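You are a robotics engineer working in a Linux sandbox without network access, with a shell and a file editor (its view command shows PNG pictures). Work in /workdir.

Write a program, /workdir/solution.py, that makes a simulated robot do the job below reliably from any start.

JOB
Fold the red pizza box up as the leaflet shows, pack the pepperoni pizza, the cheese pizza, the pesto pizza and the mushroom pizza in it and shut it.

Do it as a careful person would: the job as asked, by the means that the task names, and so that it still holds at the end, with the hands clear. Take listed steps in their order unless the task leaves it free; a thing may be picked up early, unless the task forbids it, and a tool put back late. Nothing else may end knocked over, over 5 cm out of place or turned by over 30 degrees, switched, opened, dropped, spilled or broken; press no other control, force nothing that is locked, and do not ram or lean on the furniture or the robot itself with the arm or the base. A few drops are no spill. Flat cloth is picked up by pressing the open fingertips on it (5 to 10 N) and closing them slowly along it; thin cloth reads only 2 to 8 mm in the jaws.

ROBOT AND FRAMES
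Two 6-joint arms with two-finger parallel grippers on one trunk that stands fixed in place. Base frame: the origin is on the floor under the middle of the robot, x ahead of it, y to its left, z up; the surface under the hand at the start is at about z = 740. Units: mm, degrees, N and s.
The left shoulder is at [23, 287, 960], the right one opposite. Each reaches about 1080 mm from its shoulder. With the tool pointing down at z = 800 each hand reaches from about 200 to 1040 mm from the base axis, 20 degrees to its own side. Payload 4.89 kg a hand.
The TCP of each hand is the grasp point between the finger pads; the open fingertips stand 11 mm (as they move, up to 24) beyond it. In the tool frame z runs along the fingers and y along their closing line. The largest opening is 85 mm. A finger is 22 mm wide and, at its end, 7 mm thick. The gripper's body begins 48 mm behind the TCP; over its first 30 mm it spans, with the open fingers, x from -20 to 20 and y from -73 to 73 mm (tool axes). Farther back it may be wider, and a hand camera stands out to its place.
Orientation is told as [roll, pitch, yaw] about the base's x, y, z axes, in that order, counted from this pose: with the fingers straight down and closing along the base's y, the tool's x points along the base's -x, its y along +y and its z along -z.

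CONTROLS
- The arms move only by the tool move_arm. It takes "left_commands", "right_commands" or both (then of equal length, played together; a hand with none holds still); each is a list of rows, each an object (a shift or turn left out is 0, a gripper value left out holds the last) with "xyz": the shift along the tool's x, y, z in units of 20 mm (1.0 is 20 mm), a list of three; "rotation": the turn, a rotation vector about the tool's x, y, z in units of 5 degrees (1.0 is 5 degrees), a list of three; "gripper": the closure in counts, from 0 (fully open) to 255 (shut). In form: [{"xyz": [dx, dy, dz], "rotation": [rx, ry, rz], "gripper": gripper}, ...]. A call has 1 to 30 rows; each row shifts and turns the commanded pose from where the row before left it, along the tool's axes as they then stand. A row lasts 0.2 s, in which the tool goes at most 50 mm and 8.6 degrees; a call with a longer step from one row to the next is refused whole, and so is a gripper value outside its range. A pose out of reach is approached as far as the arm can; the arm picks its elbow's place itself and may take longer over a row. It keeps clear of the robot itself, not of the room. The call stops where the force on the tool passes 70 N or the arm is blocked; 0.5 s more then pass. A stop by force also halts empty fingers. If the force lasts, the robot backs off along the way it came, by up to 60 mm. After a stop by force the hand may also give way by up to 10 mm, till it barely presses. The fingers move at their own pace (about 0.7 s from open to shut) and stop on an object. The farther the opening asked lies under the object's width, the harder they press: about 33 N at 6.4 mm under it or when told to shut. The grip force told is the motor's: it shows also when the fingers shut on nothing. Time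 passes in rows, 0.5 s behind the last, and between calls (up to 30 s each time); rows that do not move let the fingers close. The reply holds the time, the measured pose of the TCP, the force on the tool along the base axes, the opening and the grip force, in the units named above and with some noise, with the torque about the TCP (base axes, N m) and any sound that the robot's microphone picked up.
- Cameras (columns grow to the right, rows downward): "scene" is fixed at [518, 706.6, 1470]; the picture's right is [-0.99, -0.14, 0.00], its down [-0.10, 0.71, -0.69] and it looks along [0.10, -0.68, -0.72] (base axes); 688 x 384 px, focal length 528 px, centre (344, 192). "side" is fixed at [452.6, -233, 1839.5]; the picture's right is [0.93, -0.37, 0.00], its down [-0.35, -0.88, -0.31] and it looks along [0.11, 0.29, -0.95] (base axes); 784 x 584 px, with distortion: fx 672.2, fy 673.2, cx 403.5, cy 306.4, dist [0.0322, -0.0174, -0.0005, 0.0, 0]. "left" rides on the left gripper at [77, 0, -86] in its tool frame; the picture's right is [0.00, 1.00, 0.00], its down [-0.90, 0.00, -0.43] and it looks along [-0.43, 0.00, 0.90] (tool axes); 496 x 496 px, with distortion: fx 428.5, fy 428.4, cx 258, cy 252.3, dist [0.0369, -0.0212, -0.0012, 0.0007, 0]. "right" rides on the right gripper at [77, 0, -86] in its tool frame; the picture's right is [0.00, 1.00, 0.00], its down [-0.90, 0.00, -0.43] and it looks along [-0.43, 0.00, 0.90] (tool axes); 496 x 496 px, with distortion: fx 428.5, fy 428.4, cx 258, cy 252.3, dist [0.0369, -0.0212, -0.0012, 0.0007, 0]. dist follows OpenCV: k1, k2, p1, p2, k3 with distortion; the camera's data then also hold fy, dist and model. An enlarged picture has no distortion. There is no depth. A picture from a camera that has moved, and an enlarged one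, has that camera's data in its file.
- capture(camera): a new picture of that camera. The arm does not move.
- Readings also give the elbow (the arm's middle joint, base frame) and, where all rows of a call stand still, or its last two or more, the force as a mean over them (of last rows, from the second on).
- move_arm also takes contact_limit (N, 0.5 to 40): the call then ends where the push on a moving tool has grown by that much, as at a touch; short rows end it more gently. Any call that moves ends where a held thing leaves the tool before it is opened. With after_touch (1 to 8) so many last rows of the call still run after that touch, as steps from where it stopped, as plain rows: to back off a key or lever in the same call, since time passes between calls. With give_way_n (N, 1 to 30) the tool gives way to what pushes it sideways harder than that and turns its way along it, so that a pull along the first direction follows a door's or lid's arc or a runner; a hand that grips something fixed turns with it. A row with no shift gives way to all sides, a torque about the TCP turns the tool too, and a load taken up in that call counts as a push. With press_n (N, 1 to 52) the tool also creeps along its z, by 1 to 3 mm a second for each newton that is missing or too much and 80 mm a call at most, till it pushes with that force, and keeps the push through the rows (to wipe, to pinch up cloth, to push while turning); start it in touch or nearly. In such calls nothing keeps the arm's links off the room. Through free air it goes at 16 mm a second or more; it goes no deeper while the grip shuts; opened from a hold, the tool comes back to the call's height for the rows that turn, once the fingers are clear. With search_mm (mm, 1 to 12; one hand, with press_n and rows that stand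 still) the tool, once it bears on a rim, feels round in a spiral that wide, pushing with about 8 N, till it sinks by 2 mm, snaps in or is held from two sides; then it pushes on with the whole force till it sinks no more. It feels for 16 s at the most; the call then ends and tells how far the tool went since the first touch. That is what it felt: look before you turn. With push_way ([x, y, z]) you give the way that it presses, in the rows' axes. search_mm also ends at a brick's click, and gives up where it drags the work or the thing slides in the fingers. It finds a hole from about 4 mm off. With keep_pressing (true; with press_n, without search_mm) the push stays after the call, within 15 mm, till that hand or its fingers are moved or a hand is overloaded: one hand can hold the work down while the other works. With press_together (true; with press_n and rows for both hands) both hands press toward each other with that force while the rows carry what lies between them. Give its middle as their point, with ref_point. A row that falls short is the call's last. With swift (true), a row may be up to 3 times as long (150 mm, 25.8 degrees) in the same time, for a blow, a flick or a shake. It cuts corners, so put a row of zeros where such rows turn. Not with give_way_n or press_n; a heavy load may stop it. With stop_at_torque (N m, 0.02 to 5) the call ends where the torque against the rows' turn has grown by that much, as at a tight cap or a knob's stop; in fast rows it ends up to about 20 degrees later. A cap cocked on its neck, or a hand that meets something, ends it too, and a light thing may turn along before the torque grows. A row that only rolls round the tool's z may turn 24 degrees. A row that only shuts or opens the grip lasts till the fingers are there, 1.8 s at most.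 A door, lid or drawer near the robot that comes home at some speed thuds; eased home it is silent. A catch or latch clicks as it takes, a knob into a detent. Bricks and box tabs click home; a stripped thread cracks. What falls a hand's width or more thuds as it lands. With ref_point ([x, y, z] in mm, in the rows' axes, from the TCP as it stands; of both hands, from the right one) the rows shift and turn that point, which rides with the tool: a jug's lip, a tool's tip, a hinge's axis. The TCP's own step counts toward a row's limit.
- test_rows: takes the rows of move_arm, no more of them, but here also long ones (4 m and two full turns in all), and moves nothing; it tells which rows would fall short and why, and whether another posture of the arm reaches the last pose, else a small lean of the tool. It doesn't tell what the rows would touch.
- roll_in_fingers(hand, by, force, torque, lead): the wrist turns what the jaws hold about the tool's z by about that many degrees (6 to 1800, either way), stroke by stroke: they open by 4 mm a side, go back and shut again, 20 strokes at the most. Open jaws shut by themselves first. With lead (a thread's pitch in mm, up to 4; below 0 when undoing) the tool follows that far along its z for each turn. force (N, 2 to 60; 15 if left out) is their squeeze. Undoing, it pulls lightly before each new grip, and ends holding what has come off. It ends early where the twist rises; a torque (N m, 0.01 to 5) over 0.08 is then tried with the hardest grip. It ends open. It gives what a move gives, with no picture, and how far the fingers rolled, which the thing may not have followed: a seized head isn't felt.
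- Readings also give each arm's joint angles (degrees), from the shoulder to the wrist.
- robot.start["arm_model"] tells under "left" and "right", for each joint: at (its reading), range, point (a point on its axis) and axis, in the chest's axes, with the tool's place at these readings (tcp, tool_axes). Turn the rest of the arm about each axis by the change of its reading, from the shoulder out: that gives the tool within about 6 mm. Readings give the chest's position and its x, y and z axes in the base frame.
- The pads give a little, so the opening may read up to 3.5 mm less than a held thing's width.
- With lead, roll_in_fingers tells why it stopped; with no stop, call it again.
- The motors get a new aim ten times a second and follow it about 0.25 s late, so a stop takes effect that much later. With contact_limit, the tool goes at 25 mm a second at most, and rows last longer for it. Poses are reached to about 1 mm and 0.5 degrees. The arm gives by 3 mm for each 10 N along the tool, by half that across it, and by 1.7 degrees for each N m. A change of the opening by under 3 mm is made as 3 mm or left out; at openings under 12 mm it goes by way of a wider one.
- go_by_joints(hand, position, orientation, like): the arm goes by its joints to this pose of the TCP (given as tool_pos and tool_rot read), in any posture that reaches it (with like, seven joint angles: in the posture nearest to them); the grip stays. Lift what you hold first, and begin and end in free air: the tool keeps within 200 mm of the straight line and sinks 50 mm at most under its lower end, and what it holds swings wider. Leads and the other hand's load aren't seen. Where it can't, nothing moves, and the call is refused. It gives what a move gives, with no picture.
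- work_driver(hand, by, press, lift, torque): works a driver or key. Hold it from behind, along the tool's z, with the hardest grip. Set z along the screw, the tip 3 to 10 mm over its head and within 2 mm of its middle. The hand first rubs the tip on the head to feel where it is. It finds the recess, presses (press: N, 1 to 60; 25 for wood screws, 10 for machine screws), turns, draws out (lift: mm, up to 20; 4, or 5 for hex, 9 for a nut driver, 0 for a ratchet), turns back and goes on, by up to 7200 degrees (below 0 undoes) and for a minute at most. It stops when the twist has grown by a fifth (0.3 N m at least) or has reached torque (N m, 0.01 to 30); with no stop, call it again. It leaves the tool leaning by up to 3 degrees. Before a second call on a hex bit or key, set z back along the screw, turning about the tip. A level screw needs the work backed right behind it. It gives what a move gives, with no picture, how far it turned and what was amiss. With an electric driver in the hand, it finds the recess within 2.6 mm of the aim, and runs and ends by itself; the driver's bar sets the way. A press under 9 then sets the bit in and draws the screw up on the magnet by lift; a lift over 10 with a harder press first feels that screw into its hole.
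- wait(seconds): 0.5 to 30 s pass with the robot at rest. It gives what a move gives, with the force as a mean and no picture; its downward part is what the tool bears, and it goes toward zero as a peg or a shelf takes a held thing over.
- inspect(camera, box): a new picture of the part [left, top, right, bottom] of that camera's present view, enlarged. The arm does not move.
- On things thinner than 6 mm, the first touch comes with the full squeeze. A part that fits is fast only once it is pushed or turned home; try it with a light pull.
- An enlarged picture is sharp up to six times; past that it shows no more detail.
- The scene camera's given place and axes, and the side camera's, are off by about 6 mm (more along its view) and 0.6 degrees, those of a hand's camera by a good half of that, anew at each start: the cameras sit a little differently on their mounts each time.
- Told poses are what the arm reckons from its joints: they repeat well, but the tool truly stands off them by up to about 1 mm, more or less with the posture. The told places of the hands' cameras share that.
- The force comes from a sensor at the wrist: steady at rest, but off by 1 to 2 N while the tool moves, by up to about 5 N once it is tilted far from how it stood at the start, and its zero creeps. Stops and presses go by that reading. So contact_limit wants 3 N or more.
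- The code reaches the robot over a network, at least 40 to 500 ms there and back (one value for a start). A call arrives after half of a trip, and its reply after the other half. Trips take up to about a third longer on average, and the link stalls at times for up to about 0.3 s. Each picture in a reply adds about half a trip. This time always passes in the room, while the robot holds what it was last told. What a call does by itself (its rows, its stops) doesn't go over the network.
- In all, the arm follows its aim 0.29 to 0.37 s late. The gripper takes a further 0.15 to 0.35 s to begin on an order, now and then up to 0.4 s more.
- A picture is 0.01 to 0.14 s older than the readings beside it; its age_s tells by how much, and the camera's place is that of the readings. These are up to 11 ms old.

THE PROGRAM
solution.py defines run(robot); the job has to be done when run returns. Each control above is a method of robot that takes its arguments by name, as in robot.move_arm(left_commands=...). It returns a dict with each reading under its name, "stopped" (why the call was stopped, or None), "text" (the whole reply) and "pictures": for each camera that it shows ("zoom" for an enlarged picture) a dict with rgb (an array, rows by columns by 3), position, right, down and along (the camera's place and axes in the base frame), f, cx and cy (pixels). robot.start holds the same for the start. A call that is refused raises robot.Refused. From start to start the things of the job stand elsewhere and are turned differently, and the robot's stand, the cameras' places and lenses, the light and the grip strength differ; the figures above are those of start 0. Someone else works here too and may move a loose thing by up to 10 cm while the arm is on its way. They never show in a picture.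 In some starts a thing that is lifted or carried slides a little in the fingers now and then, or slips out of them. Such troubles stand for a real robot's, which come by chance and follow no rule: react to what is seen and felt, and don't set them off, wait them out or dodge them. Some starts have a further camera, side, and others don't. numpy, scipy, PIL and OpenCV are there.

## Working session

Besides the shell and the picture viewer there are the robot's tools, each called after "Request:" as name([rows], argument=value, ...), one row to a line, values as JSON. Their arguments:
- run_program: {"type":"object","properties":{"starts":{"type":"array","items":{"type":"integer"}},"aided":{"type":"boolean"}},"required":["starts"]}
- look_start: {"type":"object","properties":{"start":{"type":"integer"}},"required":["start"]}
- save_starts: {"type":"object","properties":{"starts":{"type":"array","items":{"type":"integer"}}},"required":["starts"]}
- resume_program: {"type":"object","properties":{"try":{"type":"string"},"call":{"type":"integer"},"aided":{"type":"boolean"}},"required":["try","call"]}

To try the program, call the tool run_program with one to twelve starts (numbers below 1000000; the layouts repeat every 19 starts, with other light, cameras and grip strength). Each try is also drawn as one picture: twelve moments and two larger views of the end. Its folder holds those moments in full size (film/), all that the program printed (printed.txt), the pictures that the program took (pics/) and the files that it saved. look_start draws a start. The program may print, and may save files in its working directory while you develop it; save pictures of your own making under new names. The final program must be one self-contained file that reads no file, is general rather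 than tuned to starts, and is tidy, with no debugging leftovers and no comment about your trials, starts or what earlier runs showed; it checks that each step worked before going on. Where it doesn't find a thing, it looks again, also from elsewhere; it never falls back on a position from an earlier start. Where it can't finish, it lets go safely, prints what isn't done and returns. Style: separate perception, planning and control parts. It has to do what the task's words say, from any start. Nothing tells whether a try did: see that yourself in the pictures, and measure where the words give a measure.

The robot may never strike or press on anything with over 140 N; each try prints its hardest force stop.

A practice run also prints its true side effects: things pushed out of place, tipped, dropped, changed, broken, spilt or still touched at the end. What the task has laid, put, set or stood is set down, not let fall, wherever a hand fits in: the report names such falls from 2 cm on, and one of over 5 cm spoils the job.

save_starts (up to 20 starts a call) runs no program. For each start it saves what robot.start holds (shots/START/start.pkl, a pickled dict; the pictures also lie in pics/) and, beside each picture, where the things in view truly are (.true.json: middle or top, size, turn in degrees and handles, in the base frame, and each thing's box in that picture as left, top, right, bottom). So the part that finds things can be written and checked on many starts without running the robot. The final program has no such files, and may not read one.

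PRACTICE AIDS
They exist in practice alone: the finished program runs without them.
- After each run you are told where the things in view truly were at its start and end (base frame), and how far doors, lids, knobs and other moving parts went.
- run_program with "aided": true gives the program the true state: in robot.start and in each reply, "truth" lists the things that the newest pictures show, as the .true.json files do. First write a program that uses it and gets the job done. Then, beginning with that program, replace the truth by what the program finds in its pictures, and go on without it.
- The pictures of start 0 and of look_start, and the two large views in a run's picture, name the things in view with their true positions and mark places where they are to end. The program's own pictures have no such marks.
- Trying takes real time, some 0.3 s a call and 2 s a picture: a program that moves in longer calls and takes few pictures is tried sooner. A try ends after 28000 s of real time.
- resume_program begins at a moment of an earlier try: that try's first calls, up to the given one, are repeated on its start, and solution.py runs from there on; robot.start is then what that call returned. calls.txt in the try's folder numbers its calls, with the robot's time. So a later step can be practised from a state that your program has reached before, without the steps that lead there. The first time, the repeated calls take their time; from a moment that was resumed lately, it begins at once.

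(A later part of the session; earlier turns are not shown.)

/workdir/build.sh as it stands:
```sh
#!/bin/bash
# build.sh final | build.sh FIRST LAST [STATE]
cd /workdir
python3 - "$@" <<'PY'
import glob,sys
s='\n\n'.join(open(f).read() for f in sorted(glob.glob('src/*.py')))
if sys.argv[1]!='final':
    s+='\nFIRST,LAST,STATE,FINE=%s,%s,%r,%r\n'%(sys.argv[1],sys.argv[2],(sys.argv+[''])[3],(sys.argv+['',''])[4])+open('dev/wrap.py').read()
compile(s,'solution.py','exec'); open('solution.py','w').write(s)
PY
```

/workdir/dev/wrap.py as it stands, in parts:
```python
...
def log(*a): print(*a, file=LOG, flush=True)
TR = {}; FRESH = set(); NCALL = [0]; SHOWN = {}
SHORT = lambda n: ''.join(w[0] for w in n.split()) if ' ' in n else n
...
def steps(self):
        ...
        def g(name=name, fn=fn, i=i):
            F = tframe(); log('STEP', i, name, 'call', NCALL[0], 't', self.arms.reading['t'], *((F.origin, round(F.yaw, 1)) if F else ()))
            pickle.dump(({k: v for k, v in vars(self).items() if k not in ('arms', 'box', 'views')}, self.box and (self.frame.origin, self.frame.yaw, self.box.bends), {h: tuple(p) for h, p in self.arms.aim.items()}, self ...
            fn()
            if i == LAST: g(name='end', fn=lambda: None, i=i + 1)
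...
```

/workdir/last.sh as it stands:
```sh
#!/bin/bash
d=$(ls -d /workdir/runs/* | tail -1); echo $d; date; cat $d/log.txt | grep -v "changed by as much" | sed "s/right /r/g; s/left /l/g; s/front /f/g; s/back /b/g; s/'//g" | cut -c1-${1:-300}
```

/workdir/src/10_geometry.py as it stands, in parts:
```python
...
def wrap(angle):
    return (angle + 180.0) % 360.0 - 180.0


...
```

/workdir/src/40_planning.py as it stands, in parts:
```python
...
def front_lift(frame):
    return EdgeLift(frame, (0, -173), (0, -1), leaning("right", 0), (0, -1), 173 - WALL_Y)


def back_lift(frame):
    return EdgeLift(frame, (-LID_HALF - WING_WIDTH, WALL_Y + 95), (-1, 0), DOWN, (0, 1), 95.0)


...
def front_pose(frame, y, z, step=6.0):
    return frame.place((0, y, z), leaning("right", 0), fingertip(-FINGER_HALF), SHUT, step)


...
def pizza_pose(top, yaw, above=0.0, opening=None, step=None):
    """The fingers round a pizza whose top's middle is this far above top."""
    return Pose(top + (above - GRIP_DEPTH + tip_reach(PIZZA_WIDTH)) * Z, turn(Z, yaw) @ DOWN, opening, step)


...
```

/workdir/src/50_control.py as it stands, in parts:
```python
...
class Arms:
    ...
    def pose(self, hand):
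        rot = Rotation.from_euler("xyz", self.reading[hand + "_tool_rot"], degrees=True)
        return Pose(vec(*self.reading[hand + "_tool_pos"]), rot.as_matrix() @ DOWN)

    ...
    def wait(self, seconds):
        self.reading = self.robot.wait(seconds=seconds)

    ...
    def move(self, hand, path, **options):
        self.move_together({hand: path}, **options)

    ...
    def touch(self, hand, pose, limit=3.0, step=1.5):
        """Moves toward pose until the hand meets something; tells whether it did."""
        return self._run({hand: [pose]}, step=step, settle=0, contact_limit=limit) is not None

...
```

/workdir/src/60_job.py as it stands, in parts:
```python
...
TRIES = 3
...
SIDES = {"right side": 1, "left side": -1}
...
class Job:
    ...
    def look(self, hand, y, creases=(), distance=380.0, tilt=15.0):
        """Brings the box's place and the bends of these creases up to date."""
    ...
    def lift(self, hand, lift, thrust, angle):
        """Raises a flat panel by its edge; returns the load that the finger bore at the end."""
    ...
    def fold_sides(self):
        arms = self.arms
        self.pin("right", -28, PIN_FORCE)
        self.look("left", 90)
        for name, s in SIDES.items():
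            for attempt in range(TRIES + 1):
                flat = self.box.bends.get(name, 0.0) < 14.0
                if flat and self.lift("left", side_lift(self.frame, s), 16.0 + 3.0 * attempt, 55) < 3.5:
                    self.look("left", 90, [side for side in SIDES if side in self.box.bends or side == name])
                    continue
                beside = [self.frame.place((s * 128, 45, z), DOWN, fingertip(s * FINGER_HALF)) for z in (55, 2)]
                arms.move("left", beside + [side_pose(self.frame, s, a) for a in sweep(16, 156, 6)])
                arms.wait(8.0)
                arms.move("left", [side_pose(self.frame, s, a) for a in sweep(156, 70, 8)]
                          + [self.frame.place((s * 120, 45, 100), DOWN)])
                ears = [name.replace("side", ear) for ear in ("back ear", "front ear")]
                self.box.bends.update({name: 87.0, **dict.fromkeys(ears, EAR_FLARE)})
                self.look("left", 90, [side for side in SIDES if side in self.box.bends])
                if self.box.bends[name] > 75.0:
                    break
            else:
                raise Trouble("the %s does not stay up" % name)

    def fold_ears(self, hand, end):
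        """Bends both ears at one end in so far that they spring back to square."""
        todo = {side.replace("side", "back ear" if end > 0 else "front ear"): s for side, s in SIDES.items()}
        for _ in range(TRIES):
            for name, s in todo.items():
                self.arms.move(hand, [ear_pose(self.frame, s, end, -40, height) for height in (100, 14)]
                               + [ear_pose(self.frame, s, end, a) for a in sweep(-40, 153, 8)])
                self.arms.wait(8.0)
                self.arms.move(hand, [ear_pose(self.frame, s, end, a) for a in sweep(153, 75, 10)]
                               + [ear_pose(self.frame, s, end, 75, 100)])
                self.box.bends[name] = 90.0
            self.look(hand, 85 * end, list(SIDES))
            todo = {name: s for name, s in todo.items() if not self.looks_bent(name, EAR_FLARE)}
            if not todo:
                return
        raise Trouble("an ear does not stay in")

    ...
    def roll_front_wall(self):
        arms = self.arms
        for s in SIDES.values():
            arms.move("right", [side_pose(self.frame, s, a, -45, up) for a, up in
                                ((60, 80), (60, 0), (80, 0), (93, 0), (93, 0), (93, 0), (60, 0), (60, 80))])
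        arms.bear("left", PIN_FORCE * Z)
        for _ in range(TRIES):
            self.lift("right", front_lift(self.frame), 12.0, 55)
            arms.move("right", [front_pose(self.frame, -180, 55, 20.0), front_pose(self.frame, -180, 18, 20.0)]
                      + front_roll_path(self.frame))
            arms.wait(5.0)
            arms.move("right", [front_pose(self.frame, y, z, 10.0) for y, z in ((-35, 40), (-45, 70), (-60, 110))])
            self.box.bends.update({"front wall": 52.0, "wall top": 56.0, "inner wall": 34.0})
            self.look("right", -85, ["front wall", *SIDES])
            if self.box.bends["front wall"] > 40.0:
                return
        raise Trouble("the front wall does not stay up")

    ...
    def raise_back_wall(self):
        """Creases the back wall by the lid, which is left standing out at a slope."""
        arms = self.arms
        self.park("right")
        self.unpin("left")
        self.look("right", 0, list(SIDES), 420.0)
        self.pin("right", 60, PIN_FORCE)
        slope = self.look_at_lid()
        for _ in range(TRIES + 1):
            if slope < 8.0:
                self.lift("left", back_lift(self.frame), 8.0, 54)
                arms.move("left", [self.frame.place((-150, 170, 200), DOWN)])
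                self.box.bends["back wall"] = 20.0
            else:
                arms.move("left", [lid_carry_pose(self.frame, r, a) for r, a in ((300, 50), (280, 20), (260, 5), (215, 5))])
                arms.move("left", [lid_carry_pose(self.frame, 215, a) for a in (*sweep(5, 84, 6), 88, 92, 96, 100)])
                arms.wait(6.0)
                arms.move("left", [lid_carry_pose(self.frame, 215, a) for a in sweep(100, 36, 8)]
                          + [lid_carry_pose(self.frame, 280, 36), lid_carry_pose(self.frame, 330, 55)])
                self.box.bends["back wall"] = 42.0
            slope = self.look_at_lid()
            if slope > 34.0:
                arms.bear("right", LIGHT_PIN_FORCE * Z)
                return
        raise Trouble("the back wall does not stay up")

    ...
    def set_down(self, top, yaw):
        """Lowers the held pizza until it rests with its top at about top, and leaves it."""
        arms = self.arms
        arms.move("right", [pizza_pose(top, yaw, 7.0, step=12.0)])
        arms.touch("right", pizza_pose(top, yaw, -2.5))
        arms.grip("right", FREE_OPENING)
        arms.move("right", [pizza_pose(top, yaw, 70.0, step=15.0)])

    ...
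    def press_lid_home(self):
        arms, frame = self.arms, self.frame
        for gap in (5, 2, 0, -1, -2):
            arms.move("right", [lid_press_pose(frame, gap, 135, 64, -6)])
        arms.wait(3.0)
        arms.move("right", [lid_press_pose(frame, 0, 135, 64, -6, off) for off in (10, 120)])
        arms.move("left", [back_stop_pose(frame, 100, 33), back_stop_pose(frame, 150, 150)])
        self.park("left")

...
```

```bash
cd /workdir && ./last.sh 220 | head -200
```

```text
/workdir/runs/052_start0
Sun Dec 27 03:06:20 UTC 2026
STEP 6 raising the bwall call 208 t 542.4 [543.2  92.4 740. ] -0.5
 FIT look err [-0.6  0.6] -0.2 {rs: (92.9, 89.5), ls: (94.5, 89.5)} sp [0.4 0.1 0.1 0.6 1.2] [138] 
   216 touch r [-0.4 70.7  9.4] [-1.2 -0.5  1.7] 0.0 {wt: 93, iw: 86, fw: 89, lbe: 91, rbe: 88, ls: 90, lfe: 90, rs: 90, rfe: 90} box [ 0.6 -0.6] 0.2
 FIT look err [-1.6 -0.5] -0.1 {bw: (2.5, 0.4), lid: (-3.0, None), rs: (93.1, 89.5), ls: (94.8, 89.5)} sp [0.3 0.2 0.1 1.5 1.9 0.5 0.7] [164] 
   222 lift l [-126.3  181.2    5.9] [0.3 0.5 0.7] 0.0  box [1.6 0.5] 0.1
   223 touch l [-125.6  181.     0. ] [-1.8  0.5  2. ] 0.0  box [1.6 0.5] 0.1
   224 lift l [-120.9  181.7   -0.1] [-5.1  0.2  3.5] 0.0  box [1.6 0.5] 0.1
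   226 lift l [-116.8  142.5   69.8] [-2.  -0.9  1.6] 0.0  box [2.2 0.2] -0.2
   227 lift l [-133.7  142.3   69.6] [-1.9 -1.6  1.7] 0.0  box [2.2 0.2] -0.2
   228 raise_back_wall l [-153.3  169.   199.7] [-1.9  0.9  0. ] 0.0  box [2.  0.2] -0.4
 FIT look err [-1.7 -0.2] -0.0 {bw: (3.4, 0.5), lid: (-4.0, None), rs: (93.1, 89.5), ls: (94.4, 89.5)} sp [0.3 0.2 0.1 1.4 1.8 0.5 1. ] [160] 
   231 lift l [-128.2  181.7    5.2] [0.  0.3 0.2] 0.0  box [1.7 0.2] 0.0
   232 touch l [-127.8  181.4    0.1] [-1.   0.6  0.3] 0.0  box [1.5 0.1] 0.0
   233 lift l [-121.5  182.1   -0.2] [-7.1  2.2  5.5] 0.0  box [1.5 0.1] 0.0
   235 lift l [-116.9  142.6   70.1] [-2.7 -1.2  1.1] 0.0 {bw: 4} box [ 1.7 -0. ] -0.2
   236 lift l [-133.5  143.    69.6] [-1.9 -1.7  1.7] 0.0  box [ 1.7 -0. ] -0.2
   237 raise_back_wall l [-151.9  170.   199.8] [-1.9  0.1  0.2] 0.0  box [ 1.7 -0. ] -0.2
 FIT look err [-1.9 -0.5] -0.2 {bw: (7.0, 4.0), lid: (-4.6, None), rs: (93.1, 89.5), ls: (94.6, 89.5)} sp [0.3 0.2 0.1 1.4 1.8 0.5 0.7] [169] 
   240 lift l [-127.7  182.4    6. ] [0.1 0.3 0. ] 0.0  box [1.9 0.5] 0.2
   241 touch l [-126.5  182.2   -0.1] [0.3 1.  1.4] 0.0  box [1.7 0.5] 0.2
   242 lift l [-120.7  181.9   -0.2] [-4.4 -0.5  2.7] 0.0  box [1.7 0.5] 0.2
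   244 lift l [-116.1  142.4   69.9] [-5.  -1.5 -1.1] 0.0 {bw: 53, lid: 8, lw: 4} box [1.5 0.5] 0.1
   245 lift l [-131.9  142.6   69.6] [-2.5 -1.5  1.4] 0.0 {bw: 14, lw: 1} box [1.5 0.5] 0.2
   246 raise_back_wall l [-151.2  170.4  199.9] [-1.4 -0.4  0.5] 0.0 {lid: -3} box [1.5 0.5] 0.2
 FIT look err [-1.8  0. ] -0.2 {bw: (16.7, 14.0), lid: (-5.8, -2.9), rs: (93.1, 89.5), ls: (94.5, 89.5)} sp [0.3 0.2 0.1 1.2 1.6 0.5 0.9] [165] 
   249 raise_back_wall l [ -0.1 309.6  10.4] [-0.6 -1.  -2. ] 0.0  box [1.2 0.2] 0.3
   250 raise_back_wall l [ -0.6  58.2 204.2] [-1.  -0.4 -1.4] 0.0 {bw: 91, rbe: 90, lid: 12} box [1.3 0.4] 0.5
   252 raise_back_wall l [  0.5 285.  262.3] [-0.9 -1.  -0.8] 0.0 {bw: 42, rbe: 88, lid: 0} box [1.2 0.4] 0.3
 FIT look err [-0.9  0.1] -0.0 {bw: (43.1, 41.7), lid: (-1.4, -0.0), rs: (93.8, 89.4), ls: (93.2, 89.4)} sp [0.3 0.2 0.1 0.6 0.7 0.6 1.2] [145] 
STEP 7 folding the lids wings call 256 t 682.9 [542.2  91.6 740. ] -1.2
 FIT look err [-1.2  0.3] -0.0 {bw: (43.2, 41.7), lid: (-1.6, -0.0), rs: (93.6, 89.4), ls: (93.7, 89.4)} sp [0.3 0.2 0.1 0.6 0.7 0.5 0.7] [148] 
   259 fold_wing l [-101.4  330.2  258.6] [-0.1 -1.7 -1. ] 85.1  box [ 1.2 -0.3] 0.0
   260 fold_wing l [-102.  204.  105.] [-0.1 -1.6 -2. ] 70.0  box [ 1.4 -0.2] 0.1
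   261 fold_wing l [-102.   211.2  111.3] [-0.9 -1.8 -2.1] 2.8  box [ 1.4 -0.2] 0.1
   262 fold_wing l [-73.5 195.1 129.3] [-0.4 -1.5 -1.3] 3.1 {lw: 100} box [1.3 0.3] -0.1
   264 fold_wing l [-90.8 197.5 126.2] [-2.5 -1.1 -1.2] 2.8 {lw: 58} box [1.3 0.3] -0.1
   265 fold_wing l [-91.1 197.4 125.5] [-1.1 -0.9 -1.8] 24.1 {lw: 56} box [1.3 0.3] -0.1
   266 fold_wing l [-111.9  225.4  190.3] [-1.3 -0.9 -1.1] 24.1  box [1.3 0.3] -0.1
   267 fold_wing l [-102.3  329.6  258.2] [-0.  -1.4 -2. ] 24.1  box [1.2 0.1] -0.2
 FIT look err [-0.8 -0.3] 0.2 {bw: (41.6, 40.8), lid: (-1.2, -0.1), rs: (93.7, 89.4), ls: (93.4, 89.4), lw: (59.7, None)} sp [0.4 0.2 0.1 0.7 0.9 0.6 1.  0.7] [148] 
   270 fold_wing l [-101.8  329.5  258.9] [-0.6 -0.7 -1.8] 85.1  box [0.8 0.3] -0.2
   271 fold_wing l [-85.  212.2 102.9] [-0.8 -1.9 -1.8] 72.5  box [1.  0.4] 0.1
   272 fold_wing l [-85.1 190.1 126.6] [-0.5 -1.4 -1.9] 72.5 {bw: 46} box [1.  0.4] 0.1
   273 fold_wing l [-62.2 197.9 130.1] [ 0.3 -1.3 -3.2] 28.8 {lid: -2, lw: 131} box [0.9 0.2] -0.1
   # stopped in row 4 (lhand): the held thing lthe tool; the commanded pose is now the measured one
   275 fold_wing l [-63.  199.4 128.5] [-2.7 -1.2 -2. ] 22.4 {lw: 145} box [0.9 0.2] -0.1
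   276 fold_wing l [-62.5 201.  127.1] [-2.3 -1.5 -1.5] 15.7 {lw: 157} box [0.9 0.2] -0.1
   278 fold_wing l [-128.8  252.5  174.3] [-1.5 -1.2 -0.7] 66.1 {bw: 42} box [1.  0.5] 0.2
   279 fold_wing l [-100.6  329.2  259.4] [-0.2 -0.9 -1.1] 66.1  box [1.  0.5] 0.2
 FIT look err [-1.1  0. ] -0.0 {bw: (43.1, 41.8), lid: (-2.3, -0.9), rs: (93.8, 89.4), ls: (91.4, 89.4), lw: (98.2, None)} sp [0.4 0.2 0.1 1.  1.1 0.6 1.8 0.7] [118] 
 FIT look err [-1.5 -0.3] -0.1 {bw: (42.8, 41.8), lid: (-1.9, -0.9), rs: (93.2, 89.4), ls: (94.0, 89.4), lw: (98.2, None)} sp [0.4 0.2 0.1 1.  1.2 0.6 1.  0.7] [124] 
   284 fold_wing l [ 99.5 329.3 259.8] [-1.1 -0.4 -1. ] 85.1  box [1.5 0.3] 0.1
   285 fold_wing l [ 99.6 204.6 104.2] [-0.  -1.3 -2. ] 70.0  box [1.4 0.2] 0.1
   286 fold_wing l [ 99.7 212.3 110.8] [-1.3 -0.7 -1.5] 2.8  box [1.4 0.2] 0.1
   287 fold_wing l [ 72.6 197.  128.5] [ 3.5  0.1 -2.1] 3.1 {rw: 100} box [0.7 0.5] 0.2
   289 fold_wing l [ 89.  199.  126.1] [-3.4 -1.  -0.7] 2.8 {rw: 58} box [0.7 0.5] 0.2
   290 fold_wing l [ 89.6 199.2 125.4] [-0.4 -1.2 -2.1] 24.1  box [0.7 0.5] 0.2
   291 fold_wing l [110.2 228.  189.8] [-1.  -1.3 -1.5] 24.1  box [0.7 0.5] 0.2
   292 fold_wing l [ 99.9 329.7 260. ] [-0.7 -1.2 -1.1] 24.1  box [1.1 0.3] 0.3
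 FIT look err [-2.1 -0.1] -0.3 {bw: (42.5, 42.4), lid: (-1.6, -1.4), rs: (92.7, 89.4), ls: (95.0, 89.4), lw: (98.7, None), rw: (57.2, None)} sp [0.3 0.2 0.1 1.  1.2 0.5 0.8 0.8 0.9] [125] 
   295 fold_wing l [ 98.7 329.7 259.8] [-1.3 -1.2 -1.1] 85.1  box [2.1 0.1] 0.3
   296 fold_wing l [ 82.7 212.3 104.6] [-1.4 -1.4 -1.7] 72.5  box [2.1 0.1] 0.3
   297 fold_wing l [ 81.9 189.4 128.4] [-0.7 -1.  -1.2] 72.5 {bw: 47, lid: 0} box [2.2 0.1] 0.1
   298 fold_wing l [ 61.4 196.1 131.3] [-2.  -1.3 -2.4] 29.1 {rw: 130} box [2.6 0.6] 1.1
   299 fold_wing l [ 60.8 198.5 129.8] [-1.3 -0.1 -0.9] 19.9 {lid: -2, rw: 151} box [2.5 0.3] 0.9
   300 fold_wing l [ 60.6 199.7 128.5] [ 1.  -0.4 -1. ] 16.5 {rw: 157} box [2.5 0.3] 0.9
   302 fold_wing l [126.  251.8 175.6] [-1.2 -1.  -1.3] 66.1 {bw: 42} box [2.1 0.1] 0.3
   303 fold_wing l [ 98.8 329.5 259.7] [-0.2 -0.7 -1.6] 66.1  box [2.1 0.1] 0.3
 FIT look err [-1.5 -0.3] -0.1 {bw: (45.4, 41.8), lid: (-5.7, -1.1), rs: (92.9, 89.4), ls: (94.6, 89.4), lw: (99.2, None), rw: (99.6, None)} sp [0.3 0.2 0.1 1.5 1.8 0.5 0.6 1.  0.6] [135] 
STEP 8 folding the lids flap call 305 t 817.2 [542.2  92.4 740. ] -0.8
   306 fold_flap l [ -1.3 243.9 132. ] [-0.4 -1.4 -1.7] 70.0 {rw: 94, lw: 92} box [1.4 0.3] 0.1
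   307 fold_flap l [ -1.2 250.1 137.6] [ 0.3 -0.9 -1.5] 2.8  box [1.4 0.3] 0.1
   308 fold_flap l [ -0.9 256.  113. ] [-2.   2.9  4.1] 2.8 {bw: 31, lid: 0, flap: 100} box [1.4 0.3] 0.1
   310 fold_flap l [ -0.1 242.4 141.1] [1.4 2.9 3.1] 2.8 {bw: 40, flap: 56} box [ 1.5 -0.2] 0.4
   311 fold_flap l [ -0.1 242.3 139.9] [-0.5  0.4  1.1] 30.0  box [ 1.5 -0.2] 0.4
   312 fold_flap l [ -0.1 235.1 210.5] [-1.2  0.2  0.6] 30.0  box [ 1.5 -0.1] 0.3
 FIT look err [-1.3 -0.7] -0.2 {bw: (45.4, 40.1), lid: (-7.7, -0.3), rs: (93.3, 89.4), ls: (93.8, 89.4), flap: (63.5, None), lw: (99.0, None), rw: (99.7, None)} sp [0.4 0.3 0.1 1.5 1.9 0.6 1.5 1.2 1.  0.7] [111] 
STEP 9 packing the pizzas call 314 t 841.5 [542.2  92.  740. ] -0.7
 FIT look err [-0.2  1.1] -0.3  sp [0.1 0.1 0.1] [119] 
   325 pick r [  89.7 -389.5   24.3] [ 0.4 -1.2  0.2] 68.0  box [ 0.7 -1.1] -0.1
   326 touch r [  89.5 -389.7    4.7] [ 0.  -1.5 -0.3] 68.0  box [ 0.7 -1.1] -0.1
   327 pick r [  89.5 -389.6    4.6] [-0.  -1.4 -0.1] 56.0  box [ 0.7 -1.1] -0.1
   328 pick r [  89.5 -389.6    4.7] [-0.1 -1.4  0.2] 51.5  box [ 0.7 -1.1] -0.1
   329 pack_pizza r [  89.7 -389.5   26.2] [-0.2 -1.8  0.5] 51.5  box [ 0.7 -1.1] -0.1
   330 pack_pizza r [  30.2 -139.4   26.8] [-0.2 -1.6 -0.8] 51.5  box [ 0.2 -1. ] 0.2
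   331 pack_pizza r [  29.9 -139.5   47.4] [-0.  -0.8 -0.2] 51.5  box [ 0.2 -1. ] 0.2
   332 pack_pizza r [31.2 33.6 47.5] [ 0.2 -1.8  0.4] 51.5  box [ 0.3 -0.9] 0.2
   333 set_down r [31.1 33.4  9.1] [-0.  -2.   0.3] 51.5  box [ 0.3 -0.9] 0.2
   334 touch r [31.2 33.7  2.7] [ 0.3 -1.9  1.3] 51.5  box [ 0.3 -0.9] 0.2
   335 set_down r [31.1 33.7  2.7] [ 0.1 -1.8  1. ] 64.4  box [ 0.3 -0.9] 0.2
   336 set_down r [31. 34. 72.] [-0.1 -1.7 -0. ] 64.4  box [ 0.3 -0.9] 0.2
 FIT look err [-0.1  0.7] -0.1  sp [0.2 0.1 0.1] [118] 
 FIT look err [-0.2  0.6] -0.1  sp [0.2 0.1 0.1] [118] 
   345 pick r [ 111.6 -305.8   24. ] [ 0.2 -1.5 -0.3] 68.3  box [ 0.2 -1. ] 0.4
   346 touch r [ 111.8 -305.8    4.1] [ 0.4 -1.4  0.4] 68.3  box [ 0.2 -1. ] 0.4
   347 pick r [ 111.7 -305.9    4.1] [ 0.2 -1.2  0.4] 56.3  box [ 0.2 -1. ] 0.4
   348 pick r [ 111.7 -305.8    4.1] [ 0.2 -1.2  0.4] 49.3  box [ 0.2 -1. ] 0.4
   349 pick r [ 111.7 -305.8    4.1] [ 0.1 -1.2  0.3] 68.3  box [ 0.2 -1. ] 0.4
   350 pick r [ 111.3 -305.7   74.3] [-0.5 -1.2  0.3] 68.3  box [ 0.2 -1. ] 0.4
 FIT look err [-0.2  0.6] -0.1  sp [0.2 0.1 0.1] [123] 
   355 pick r [  73.7 -388.2   23.7] [ 0.1 -1.   0.4] 68.3  box [ 0.8 -1. ] -0.1
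   356 touch r [  73.9 -388.3    3.7] [-0.2 -0.8  0.7] 68.3  box [ 0.8 -1. ] -0.1
   357 pick r [  74.  -388.3    3.7] [-0.3 -0.9  0.8] 56.3  box [ 0.8 -1. ] -0.1
   358 pick r [  73.9 -388.3    3.8] [-0.4 -0.9  0.9] 51.5  box [ 0.8 -1. ] -0.1
   359 pack_pizza r [  73.7 -388.1   25.6] [ 0.4 -2.1 -0.3] 51.5  box [ 0.8 -1. ] -0.1
   360 pack_pizza r [ -31.9 -138.9   26.6] [-0.1 -1.6  0.1] 51.5  box [ 0.2 -0.9] 0.3
   361 pack_pizza r [ -32.5 -138.8   47. ] [ 0.3 -1.  -0.6] 51.5  box [ 0.2 -0.9] 0.3
   362 pack_pizza r [-31.3  34.4  47. ] [-0.2 -1.8  0.1] 51.2  box [ 0.3 -0.8] 0.3
   363 set_down r [-31.2  34.3  12.1] [-0.7 -2.5  6.2] 51.2  box [ 0.3 -0.8] 0.3
   364 touch r [-31.1  34.2  12.1] [ 0.7 -1.4  1.4] 51.2  box [ 0.3 -0.6] 0.3
   365 set_down r [-31.2  34.2  12.2] [ 0.3 -1.7  0.6] 64.4  box [ 0.3 -0.6] 0.3
   366 set_down r [-31.3  33.9  72.1] [-0.3 -1.6  0.1] 64.4  box [ 0.3 -0.6] 0.3
 FIT look err [0.  0.6] -0.0  sp [0.2 0.1 0.1] [116] 
 FIT look err [-0.3  0.8] -0.1  sp [0.2 0.1 0.1] [113] 
   375 pick r [   5.4 -366.7   24.4] [ 0.2 -1.4  0.1] 68.3  box [ 0.8 -0.7] -0.1
   376 touch r [   5.3 -366.3    4.6] [-0.4 -1.6  0.5] 68.3  box [ 0.8 -0.7] -0.1
   377 pick r [   5.3 -366.3    4.5] [-0.3 -1.7  0.5] 56.3  box [ 0.8 -0.7] -0.1
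   378 pick r [   5.3 -366.4    4.8] [-0.4 -2.   0.7] 51.5  box [ 0.8 -0.7] -0.1
   379 pack_pizza r [   5.2 -366.3   26.7] [-0.2 -1.6 -0.4] 51.5  box [ 0.8 -0.7] -0.1
   380 pack_pizza r [  29.3 -139.5   26.1] [-0.5 -2.3 -0.6] 51.5  box [ 0.2 -0.8] 0.3
   381 pack_pizza r [  29.3 -139.5   46.9] [-0.6 -1.2 -0.3] 51.5  box [ 0.2 -0.8] 0.3
   382 pack_pizza r [ 29.5 -28.4  47.2] [-0.7 -2.1 -0.1] 51.5  box [ 0.3 -0.8] 0.3
   383 set_down r [ 30.  -28.4   8.7] [-0.2 -1.7  0.1] 51.5  box [ 0.3 -0.8] 0.3
   384 touch r [ 30.  -28.2   2.8] [ 0.4 -1.2  0.9] 51.5  box [ 0.5 -0.8] 0.3
   385 set_down r [ 30.  -28.2   2.8] [ 0.4 -1.2  0.7] 64.4  box [ 0.5 -0.8] 0.3
   386 set_down r [ 30.3 -28.5  72.2] [-0.6 -1.5 -0.4] 64.4  box [ 0.5 -0.8] 0.3
 FIT look err [-0.2  0.6] -0.1  sp [0.2 0.1 0.1] [114] 
 FIT look err [0.  0.6] -0.0  sp [0.2 0.1 0.1] [118] 
   395 pick r [  27.7 -282.    24.5] [ 0.2 -1.1 -0. ] 68.3  box [ 0.2 -0.7] 0.2
   396 touch r [  27.8 -282.1    4.4] [-0.8 -1.3  0.6] 68.3  box [ 0.2 -0.7] 0.2
   397 pick r [  27.8 -282.1    4.4] [-0.7 -1.5  0.4] 56.3  box [ 0.2 -0.7] 0.2
   398 pick r [  27.8 -282.3    4.5] [-0.8 -1.4  0.5] 52.1  box [ 0.2 -0.7] 0.2
   399 pack_pizza r [  28.2 -282.2   26.2] [-0.1 -1.1 -0.5] 52.1  box [ 0.2 -0.7] 0.2
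   400 pack_pizza r [ -30.9 -139.8   26.1] [-0.1 -1.3 -0.7] 52.1  box [ 0.2 -0.7] 0.2
   401 pack_pizza r [ -30.9 -140.    47.6] [ 0.  -1.6 -0.6] 52.1  box [ 0.2 -0.7] 0.2
   402 pack_pizza r [-31.1 -28.6  47.8] [-0.1 -1.6 -0.5] 52.1  box [ 0.2 -0.6] 0.2
   403 set_down r [-31.1 -28.7   9.6] [-0.  -1.1 -0.2] 52.1  box [ 0.2 -0.6] 0.2
   404 touch r [-31.3 -28.6   2.5] [ 0.1 -1.1  0.8] 52.1  box [ 0.4 -0.6] 0.2
   405 set_down r [-31.1 -28.6   2.5] [ 0.1 -1.3  0.6] 63.6  box [ 0.2 -0.6] 0.2
   406 set_down r [-31.1 -28.2  72.7] [-0.5 -1.4 -0.4] 63.6  box [ 0.2 -0.6] 0.2
 FIT look err [0.2 0.5] -0.1  sp [0.2 0.1 0.1] [117] 
STEP 10 shutting the lid call 412 t 1044.3 [542.   92.2 740. ] -0.7
 FIT look err [-0.1  0.3] -0.1  sp [0.2 0.2 0.1] [100] 
   415 swing_lid_over r [ -0.7 -87.7  51.8] [ 0.8 -0.5  0.3] 0.0  box [ 0.4 -0.3] 0.2
   416 touch r [ -0.7 -87.7  43.2] [-0.7 -0.1  0.2] 0.0  box [ 0.6 -0.3] 0.3
   420 swing_lid_over l [-1.2  6.8 94.8] [-0.4  0.8  0.1] 0.0 {bw: 91, lid: 58} box [ 0.4 -0.5] 0.3
   422 tuck_flap r [ -0.3 -68.3  76.3] [-1.1 -0.3  0.4] 85.1 {lid: 65} box [ 0.4 -1.8] 0.3
   423 tuck_flap l [ -0.8 111.6  30. ] [-0.2 -0.1 -0.8] 0.0 {rbe: 90} box [ 0.4 -1.8] 0.3
   424 tuck_flap r [ -0.8 -75.7  55.4] [-0.5  0.3  0.6] 85.1 {lid: 75} box [ 0.4 -1.8] 0.3
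   425 tuck_flap l [ -0.6 100.3  30.2] [-0.4 -0.5 -0.1] 0.0  box [ 0.4 -1.8] 0.3
   426 tuck_flap r [ -0.6 -57.3  69.3] [-0.4 -1.7  0.1] 50.4 {bw: 88, lid: 78, flap: 59} box [ 0.5 -3.5] 0.3
   427 tuck_flap r [ -0.4 -43.6  65. ] [-0.5 -5.9  1.1] 51.2 {lbe: 89, bw: 85, lid: 80, flap: 104} box [ 0.4 -1.1] 0.3
   428 tuck_flap r [ -0.6 -44.5  50.6] [-0.5 -5.3  0.5] 51.2 {lid: 86, flap: 107} box [ 0.4 -0.8] 0.3
   429 tuck_flap l [ -1.2 100.8  30.1] [-0.7  2.6 -0.3] 0.0 {flap: 101} box [0.  1.8] -0.1
   430 tuck_flap r [  0.2 -75.1  56.3] [-0.7 -0.9 -0.5] 64.7 {flap: 89} box [ 0.1 -3.8] -0.1
   431 press_lid_home r [ -0.4 -76.5  52.5] [-0.7 -0.8  1. ] 64.7 {lid: 89} box [ 0.5 -3.8] 0.3
   432 press_lid_home r [ -0.4 -76.6  45.6] [-1.7 -1.7  1.3] 64.7 {lid: 91, flap: 87} box [ 0.5 -3.8] 0.3
   433 press_lid_home r [ -0.2 -76.7  40.7] [-0.9 -1.2  1.3] 64.7 {bw: 87, lid: 93} box [ 0.5 -3.8] 0.3
   434 press_lid_home r [ -0.3 -76.4  38.6] [-0.8 -1.1  0.6] 64.7 {flap: 85} box [ 0.5 -3.8] 0.3
   435 press_lid_home r [ -0.4 -76.6  36.2] [-0.9 -1.4  1.9] 64.7 {lid: 95} box [ 0.5 -3.8] 0.3
   437 press_lid_home r [ -0.4 -77.  160.5] [-1.2 -1.1 -0.6] 64.7  box [ 0.2 -3.6] 0.2
   438 press_lid_home l [ -1.  163.8 147.2] [-1.   0.   0.5] 0.0  box [ 0.5 -3.8] 0.3
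 FIT look err [-0.2  1.5] -0.4 {lid: (89.3, 95.2)} sp [0.2 0.1 0.1 0.2] [162] 
STEP 11 end call 442 t 1126.7 [541.9  88.7 740. ] -0.7
```

```bash
cd /workdir && cat > solution.py <<'E'
import numpy as np
def run(robot):
    def show(r):
        print(r['right_tool_pos'], r['right_force'], r['right_grip_width'], [(t['name'],t['centre'],t.get('yaw'),t.get('tilt')) for t in r.get('truth',[]) if 'cheese' in t['name']])
    r=robot.capture(camera='right'); show(r)
    print([t for t in r['truth'] if 'cheese' in t['name']])
    for i in range(4):
        r=robot.move_arm(right_commands=[{'xyz':[0,0,0.4]},{},{}]); show(r)
    r=robot.capture(camera='right'); show(r)
E
```

```text
(no output)
```

Request:
resume_program(try="052_start0", call=362, aided=true)

```text
start 0: the program crashed; ended at 949 s after 1 calls; force stops 0; side effects: mini cheese is still touched; picture: runs/053_start0/film.png
truly, at the start (base frame, mm): red pizza box middle [496.0, 100.0, 741.0], turned -105.0 degrees; pepperoni pizza middle [626.0, -300.0, 753.0], turned 74.0 degrees; red pizza box inside top [498.0, 99.0, 743.0], turned -105.0 degrees; cheese pizza middle [650.0, -216.0, 753.0], turned 114.0 degrees; pesto pizza middle [541.0, -276.0, 753.0], turned 154.0 degrees; mushroom pizza middle [566.0, -191.0, 753.0], turned -166.0 degrees; red pizza box left back ear middle [626.0, 170.0, 741.0], turned to 0.0 degrees (shut 90.0, open 0.0); red pizza box back wall middle [600.0, 72.0, 741.0], turned to -0.0 degrees (shut 90.0, open 0.0); red pizza box left lid wing middle [725.0, 133.0, 741.0], turned to 0.0 degrees (shut 90.0, open 0.0); red pizza box lid middle [698.0, 45.0, 741.0], turned to 0.0 degrees (shut 90.0, open 0.0); red pizza box left side middle [523.0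, 198.0, 741.0], turned to 0.0 degrees (shut 90.0, open 0.0); red pizza box right back ear middle [572.0, -27.0, 741.0], turned to 0.0 degrees (shut 90.0, open 0.0); red pizza box right lid wing middle [676.0, -45.0, 741.0], turned to 0.0 degrees (shut 90.0, open 0.0); red pizza box lid flap middle [792.0, 19.0, 741.0], turned to 0.0 degrees (shut 90.0, open 0.0); red pizza box right side middle [469.0, 1.0, 741.0], turned to 0.0 degrees (shut 90.0, open 0.0); pizza project tray middle [596.0, -246.0, 748.0], turned 74.0 degrees
truly, at the end (base frame, mm): red pizza box middle [542.0, 92.0, 741.0], turned -1.0 degrees; pepperoni pizza middle [574.0, 125.0, 751.0], turned 73.0 degrees; red pizza box inside top [542.0, 94.0, 743.0], turned -1.0 degrees; cheese pizza middle [510.0, 126.0, 797.0], turned 122.0 degrees; pesto pizza middle [541.0, -276.0, 753.0], turned 154.0 degrees; mushroom pizza middle [566.0, -191.0, 753.0], turned -166.0 degrees; red pizza box left back ear middle [485.0, 176.0, 762.0], turned to 90.7 degrees (shut 90.0, open 0.0); red pizza box left side middle [460.0, 93.0, 762.0], turned to 89.4 degrees (shut 90.0, open 0.0); red pizza box back wall middle [543.0, 194.0, 755.0], turned to 40.1 degrees (shut 90.0, open 0.0); red pizza box right back ear middle [601.0, 175.0, 762.0], turned to 87.7 degrees (shut 90.0, open 0.0); red pizza box wall top middle [541.0, 9.0, 782.0], turned to 92.9 degrees (shut 90.0, open 0.0); red pizza box right side middle [624.0, 91.0, 762.0], turned to 89.4 degrees (shut 90.0, open 0.0); red pizza box inner wall middle [541.0, 12.0, 762.0], turned to 86.1 degrees (shut 90.0, open 0.0); red pizza box left front ear middle [485.0, 9.0, 762.0], turned to 89.5 degrees (shut 90.0, open 0.0); red pizza box front wall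 middle [541.0, 5.0, 762.0], turned to 89.3 degrees (shut 90.0, open 0.0); red pizza box left lid wing middle [468.0, 266.0, 834.0], turned to 92.4 degrees (shut 90.0, open 0.0)
truly, parts that move: red pizza box left back ear turns from 90 (shut) to 0 (open) degrees: 0 at the start, 0 to 91 on the way, 90.7 at the end; red pizza box back wall turns from 90 (shut) to 0 (open) degrees: -0 at the start, -0 to 90.6 on the way, 40.1 at the end; red pizza box left lid wing turns from 90 (shut) to 0 (open) degrees: 0 at the start, -0.1 to 157.2 on the way, 92.4 at the end; red pizza box lid turns from 90 (shut) to 0 (open) degrees: 0 at the start, -2.9 to 11.9 on the way, -0.4 at the end; red pizza box left side turns from 90 (shut) to 0 (open) degrees: 0 at the start, 0 to 89.5 on the way, 89.4 at the end; red pizza box right back ear turns from 90 (shut) to 0 (open) degrees: 0 at the start, 0 to 90.1 on the way, 87.7 at the end; red pizza box right lid wing turns from 90 (shut) to 0 (open) degrees: 0 at the start, 0 to 157.4 on the way, 94 at the end; red pizza box lid flap turns from 90 (shut) to 0 (open) degrees: 0 at the start, -0.2 to 100.1 on the way, 56.1 at the end
Traceback (most recent call last):
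  File "solution.py", line 5, in run
    r=robot.capture(camera='right'); show(r)
                                     ~~~~^^^
  File "solution.py", line 4, in show
    print(r['right_tool_pos'], r['right_force'], r['right_grip_width'], [(t['name'],t['centre'],t.get('yaw'),t.get('tilt')) for t in r.get('truth',[]) if 'cheese' in t['name']])
          ~^^^^^^^^^^^^^^^^^^
KeyError: 'right_tool_pos'
```

View /workdir/runs/052_start0/film.png

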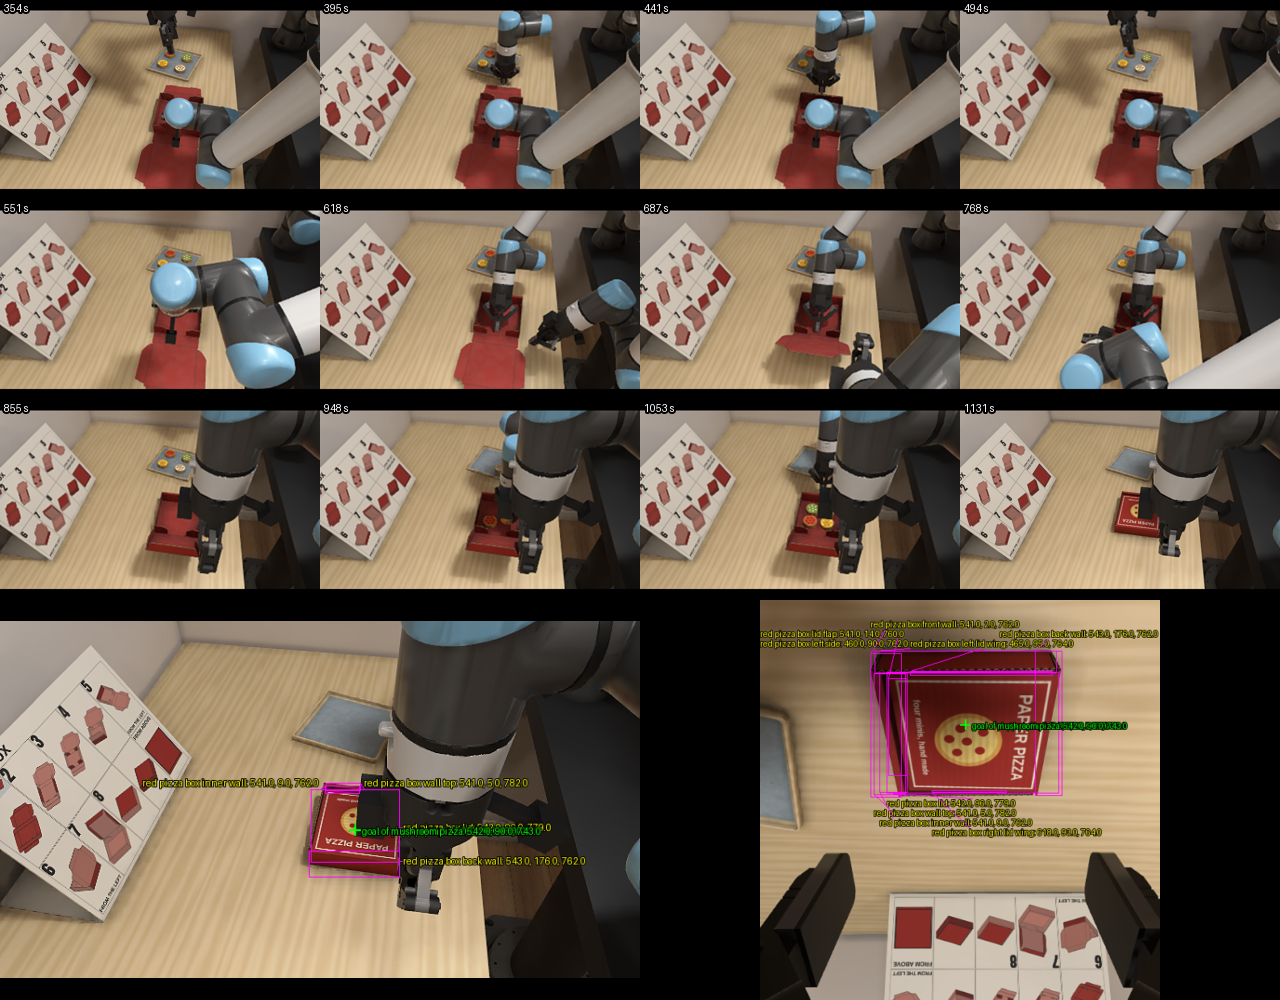

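```bash
cd /workdir && ls runs/053_start0/pics | tail -5; python3 -c "
from PIL import Image; import glob
f=sorted(glob.glob('runs/053_start0/pics/*right.png'))[-1]; print(f); Image.open(f).save('pics/held.png')"; cat runs/053_start0/printed.txt | head -3
```

```text
420_right.json
420_right.png
runs/053_start0/pics/420_right.png
Traceback (most recent call last):
```

View /workdir/pics/held.png

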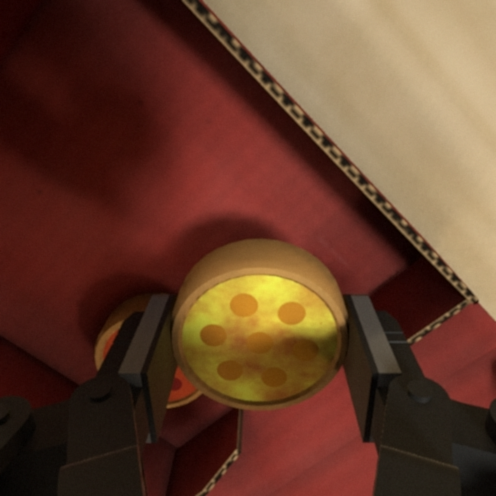

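```bash
cd /workdir && cat > solution.py <<'E'
import numpy as np
def run(robot):
    r=robot.wait(seconds=0.5)
    print(r['right_tool_pos'], r['right_force'], r['right_grip_width'])
    r=robot.capture(camera='right')
    print([t for t in r['truth'] if 'cheese' in t['name']])
E
```

```text
(no output)
```

Request:
resume_program(try="052_start0", call=363, aided=true)

```text
start 0: the program ran to its end; ended at 952 s after 2 calls; force stops 0; side effects: mini cheese is still touched; picture: runs/054_start0/film.png
truly, at the start (base frame, mm): red pizza box middle [496.0, 100.0, 741.0], turned -105.0 degrees; pepperoni pizza middle [626.0, -300.0, 753.0], turned 74.0 degrees; red pizza box inside top [498.0, 99.0, 743.0], turned -105.0 degrees; cheese pizza middle [650.0, -216.0, 753.0], turned 114.0 degrees; pesto pizza middle [541.0, -276.0, 753.0], turned 154.0 degrees; mushroom pizza middle [566.0, -191.0, 753.0], turned -166.0 degrees; red pizza box left back ear middle [626.0, 170.0, 741.0], turned to 0.0 degrees (shut 90.0, open 0.0); red pizza box back wall middle [600.0, 72.0, 741.0], turned to -0.0 degrees (shut 90.0, open 0.0); red pizza box left lid wing middle [725.0, 133.0, 741.0], turned to 0.0 degrees (shut 90.0, open 0.0); red pizza box lid middle [698.0, 45.0, 741.0], turned to 0.0 degrees (shut 90.0, open 0.0); red pizza box left side middle [523.0, 198.0, 741.0], turned to 0.0 degrees (shut 90.0, open 0.0); red pizza box right back ear middle [572.0, -27.0, 741.0], turned to 0.0 degrees (shut 90.0, open 0.0); red pizza box right lid wing middle [676.0, -45.0, 741.0], turned to 0.0 degrees (shut 90.0, open 0.0); red pizza box lid flap middle [792.0, 19.0, 741.0], turned to 0.0 degrees (shut 90.0, open 0.0); red pizza box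 right side middle [469.0, 1.0, 741.0], turned to 0.0 degrees (shut 90.0, open 0.0); pizza project tray middle [596.0, -246.0, 748.0], turned 74.0 degrees
truly, at the end (base frame, mm): red pizza box middle [542.0, 92.0, 741.0], turned -1.0 degrees; pepperoni pizza middle [574.0, 125.0, 751.0], turned 73.0 degrees; red pizza box inside top [542.0, 94.0, 743.0], turned -1.0 degrees; cheese pizza middle [510.0, 126.0, 758.0], turned 122.0 degrees; pesto pizza middle [541.0, -276.0, 753.0], turned 154.0 degrees; mushroom pizza middle [566.0, -191.0, 753.0], turned -166.0 degrees; red pizza box left back ear middle [485.0, 176.0, 762.0], turned to 90.7 degrees (shut 90.0, open 0.0); red pizza box left side middle [460.0, 93.0, 762.0], turned to 89.4 degrees (shut 90.0, open 0.0); red pizza box back wall middle [543.0, 194.0, 755.0], turned to 40.1 degrees (shut 90.0, open 0.0); red pizza box right back ear middle [601.0, 175.0, 762.0], turned to 87.7 degrees (shut 90.0, open 0.0); red pizza box inner wall middle [541.0, 12.0, 762.0], turned to 86.1 degrees (shut 90.0, open 0.0); red pizza box right side middle [624.0, 91.0, 762.0], turned to 89.4 degrees (shut 90.0, open 0.0); red pizza box wall top middle [541.0, 9.0, 782.0], turned to 92.9 degrees (shut 90.0, open 0.0); red pizza box front wall middle [541.0, 5.0, 762.0], turned to 89.3 degrees (shut 90.0, open 0.0); red pizza box lid middle [544.0, 273.0, 820.0], turned to -0.4 degrees (shut 90.0, open 0.0); red pizza box left lid wing middle [468.0, 266.0, 834.0], turned to 92.4 degrees (shut 90.0, open 0.0)
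truly, parts that move: red pizza box left back ear turns from 90 (shut) to 0 (open) degrees: 0 at the start, 0 to 90.7 on the way, 90.7 at the end; red pizza box back wall turns from 90 (shut) to 0 (open) degrees: -0 at the start, -0 to 40.1 on the way, 40.1 at the end; red pizza box left lid wing turns from 90 (shut) to 0 (open) degrees: 0 at the start, 0 to 92.4 on the way, 92.4 at the end; red pizza box lid turns from 90 (shut) to 0 (open) degrees: 0 at the start, -0.4 to 0 on the way, -0.4 at the end; red pizza box left side turns from 90 (shut) to 0 (open) degrees: 0 at the start, 0 to 89.4 on the way, 89.4 at the end; red pizza box right back ear turns from 90 (shut) to 0 (open) degrees: 0 at the start, 0 to 87.7 on the way, 87.7 at the end; red pizza box right lid wing turns from 90 (shut) to 0 (open) degrees: 0 at the start, 0 to 0 on the way, 0 at the end; red pizza box lid flap turns from 90 (shut) to 0 (open) degrees: 0 at the start, 0 to 0 on the way, 0 at the end
[511.1, 126.7, 773.0] [0.5, 1.7, -0.2] 51.5
[{'name': 'cheese pizza', 'centre': [510.0, 126.0, 758.0], 'size': [52.0, 52.0, 16.0], 'yaw': 122.0, 'tilt': 0, 'foot_top_z': [750.0, 767.0]}]
```

```bash
cd /workdir && python3 -c "
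from PIL import Image; import glob
f=sorted(glob.glob('runs/054_start0/pics/*right.png'))[-1]; print(f); Image.open(f).save('pics/held.png')"
```

```text
runs/054_start0/pics/423_right.png
```

View /workdir/pics/held.png

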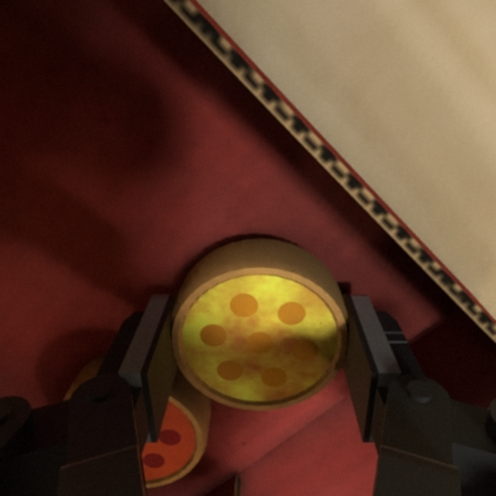

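```bash
cd /workdir && python3 - <<'E'
def sub(f,a,b,n=1):
    s=open(f).read(); assert s.count(a)>=1,(f,a); s=s.replace(a,b) if n==0 else s.replace(a,b,n); open(f,'w').write(s)
sub('src/60_job.py','''        arms.move("right", [pizza_pose(top, yaw, 7.0, step=12.0)])
        arms.touch("right", pizza_pose(top, yaw, -2.5))
''','''        arms.move("right", [pizza_pose(top, yaw, 15.0, step=10.0)])
        for _ in range(TRIES):
            arms.touch("right", pizza_pose(top, yaw, -2.5))
            if arms.pose("right").pos[2] < pizza_pose(top, yaw, 2.0).pos[2]:
                break
''')
sub('src/60_job.py','''        for _ in range(TRIES + 1):
            if slope < 8.0:
                self.lift("left", back_lift(self.frame), 8.0, 54)''','''        for attempt in range(2 * TRIES):
            if slope < 8.0:
                self.lift("left", back_lift(self.frame), min(12.0 + 2.0 * attempt, 16.0), 54)''')
sub('src/60_job.py','for gap in (5, 2, 0, -1, -2):','for gap in (5, 2, 0, -1):')
sub('src/60_job.py','''        for _ in range(TRIES):
            self.lift("right", front_lift(self.frame), 12.0, 55)
''','''        for attempt in range(TRIES + 1):
            if self.box.bends.get("front wall", 0.0) < 13.0:
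                self.lift("right", front_lift(self.frame), 12.0 + 2.0 * attempt, 55)
                self.arms.move("right", [front_pose(self.frame, -180, 150, 30.0)], settle=0)
                self.box.bends["front wall"] = 20.0
                self.look("right", -110, ["front wall", *SIDES], tilt=0.0)
                if self.box.bends["front wall"] < 13.0:
                    continue
''')
sub('src/60_job.py','''[front_pose(self.frame, -180, 55, 20.0), front_pose(self.frame, -180, 18, 20.0)]''','''[front_pose(self.frame, -180, z, 30.0) for z in (100, 10)]''')
sub('dev/wrap.py',"*((F.origin, round(F.yaw, 1)) if F else ()))","*((F.origin, round(F.yaw, 1)) if F else ()), {SHORT(n[14:].replace('lid ', '')): round(t['now']) for n, t in TR.items() if abs(t.get('now', 0)) > 1})")
E
cat > sum.sh <<'E'
#!/bin/bash
# sum.sh RUNPREFIX
for d in /workdir/runs/$1_*; do echo "== $(basename $d)"; grep -E "^STEP|70 N|reach|blocked" $d/log.txt | sed "s/'//g; s/ 740\. *\]/]/; s/STEP \([0-9]*\) .* call/\1/" | cut -c1-${2:-210}; tail -3 $d/printed.txt | cut -c1-300; done; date
E
chmod +x sum.sh; ./build.sh 0 10
```

```text
(no output)
```

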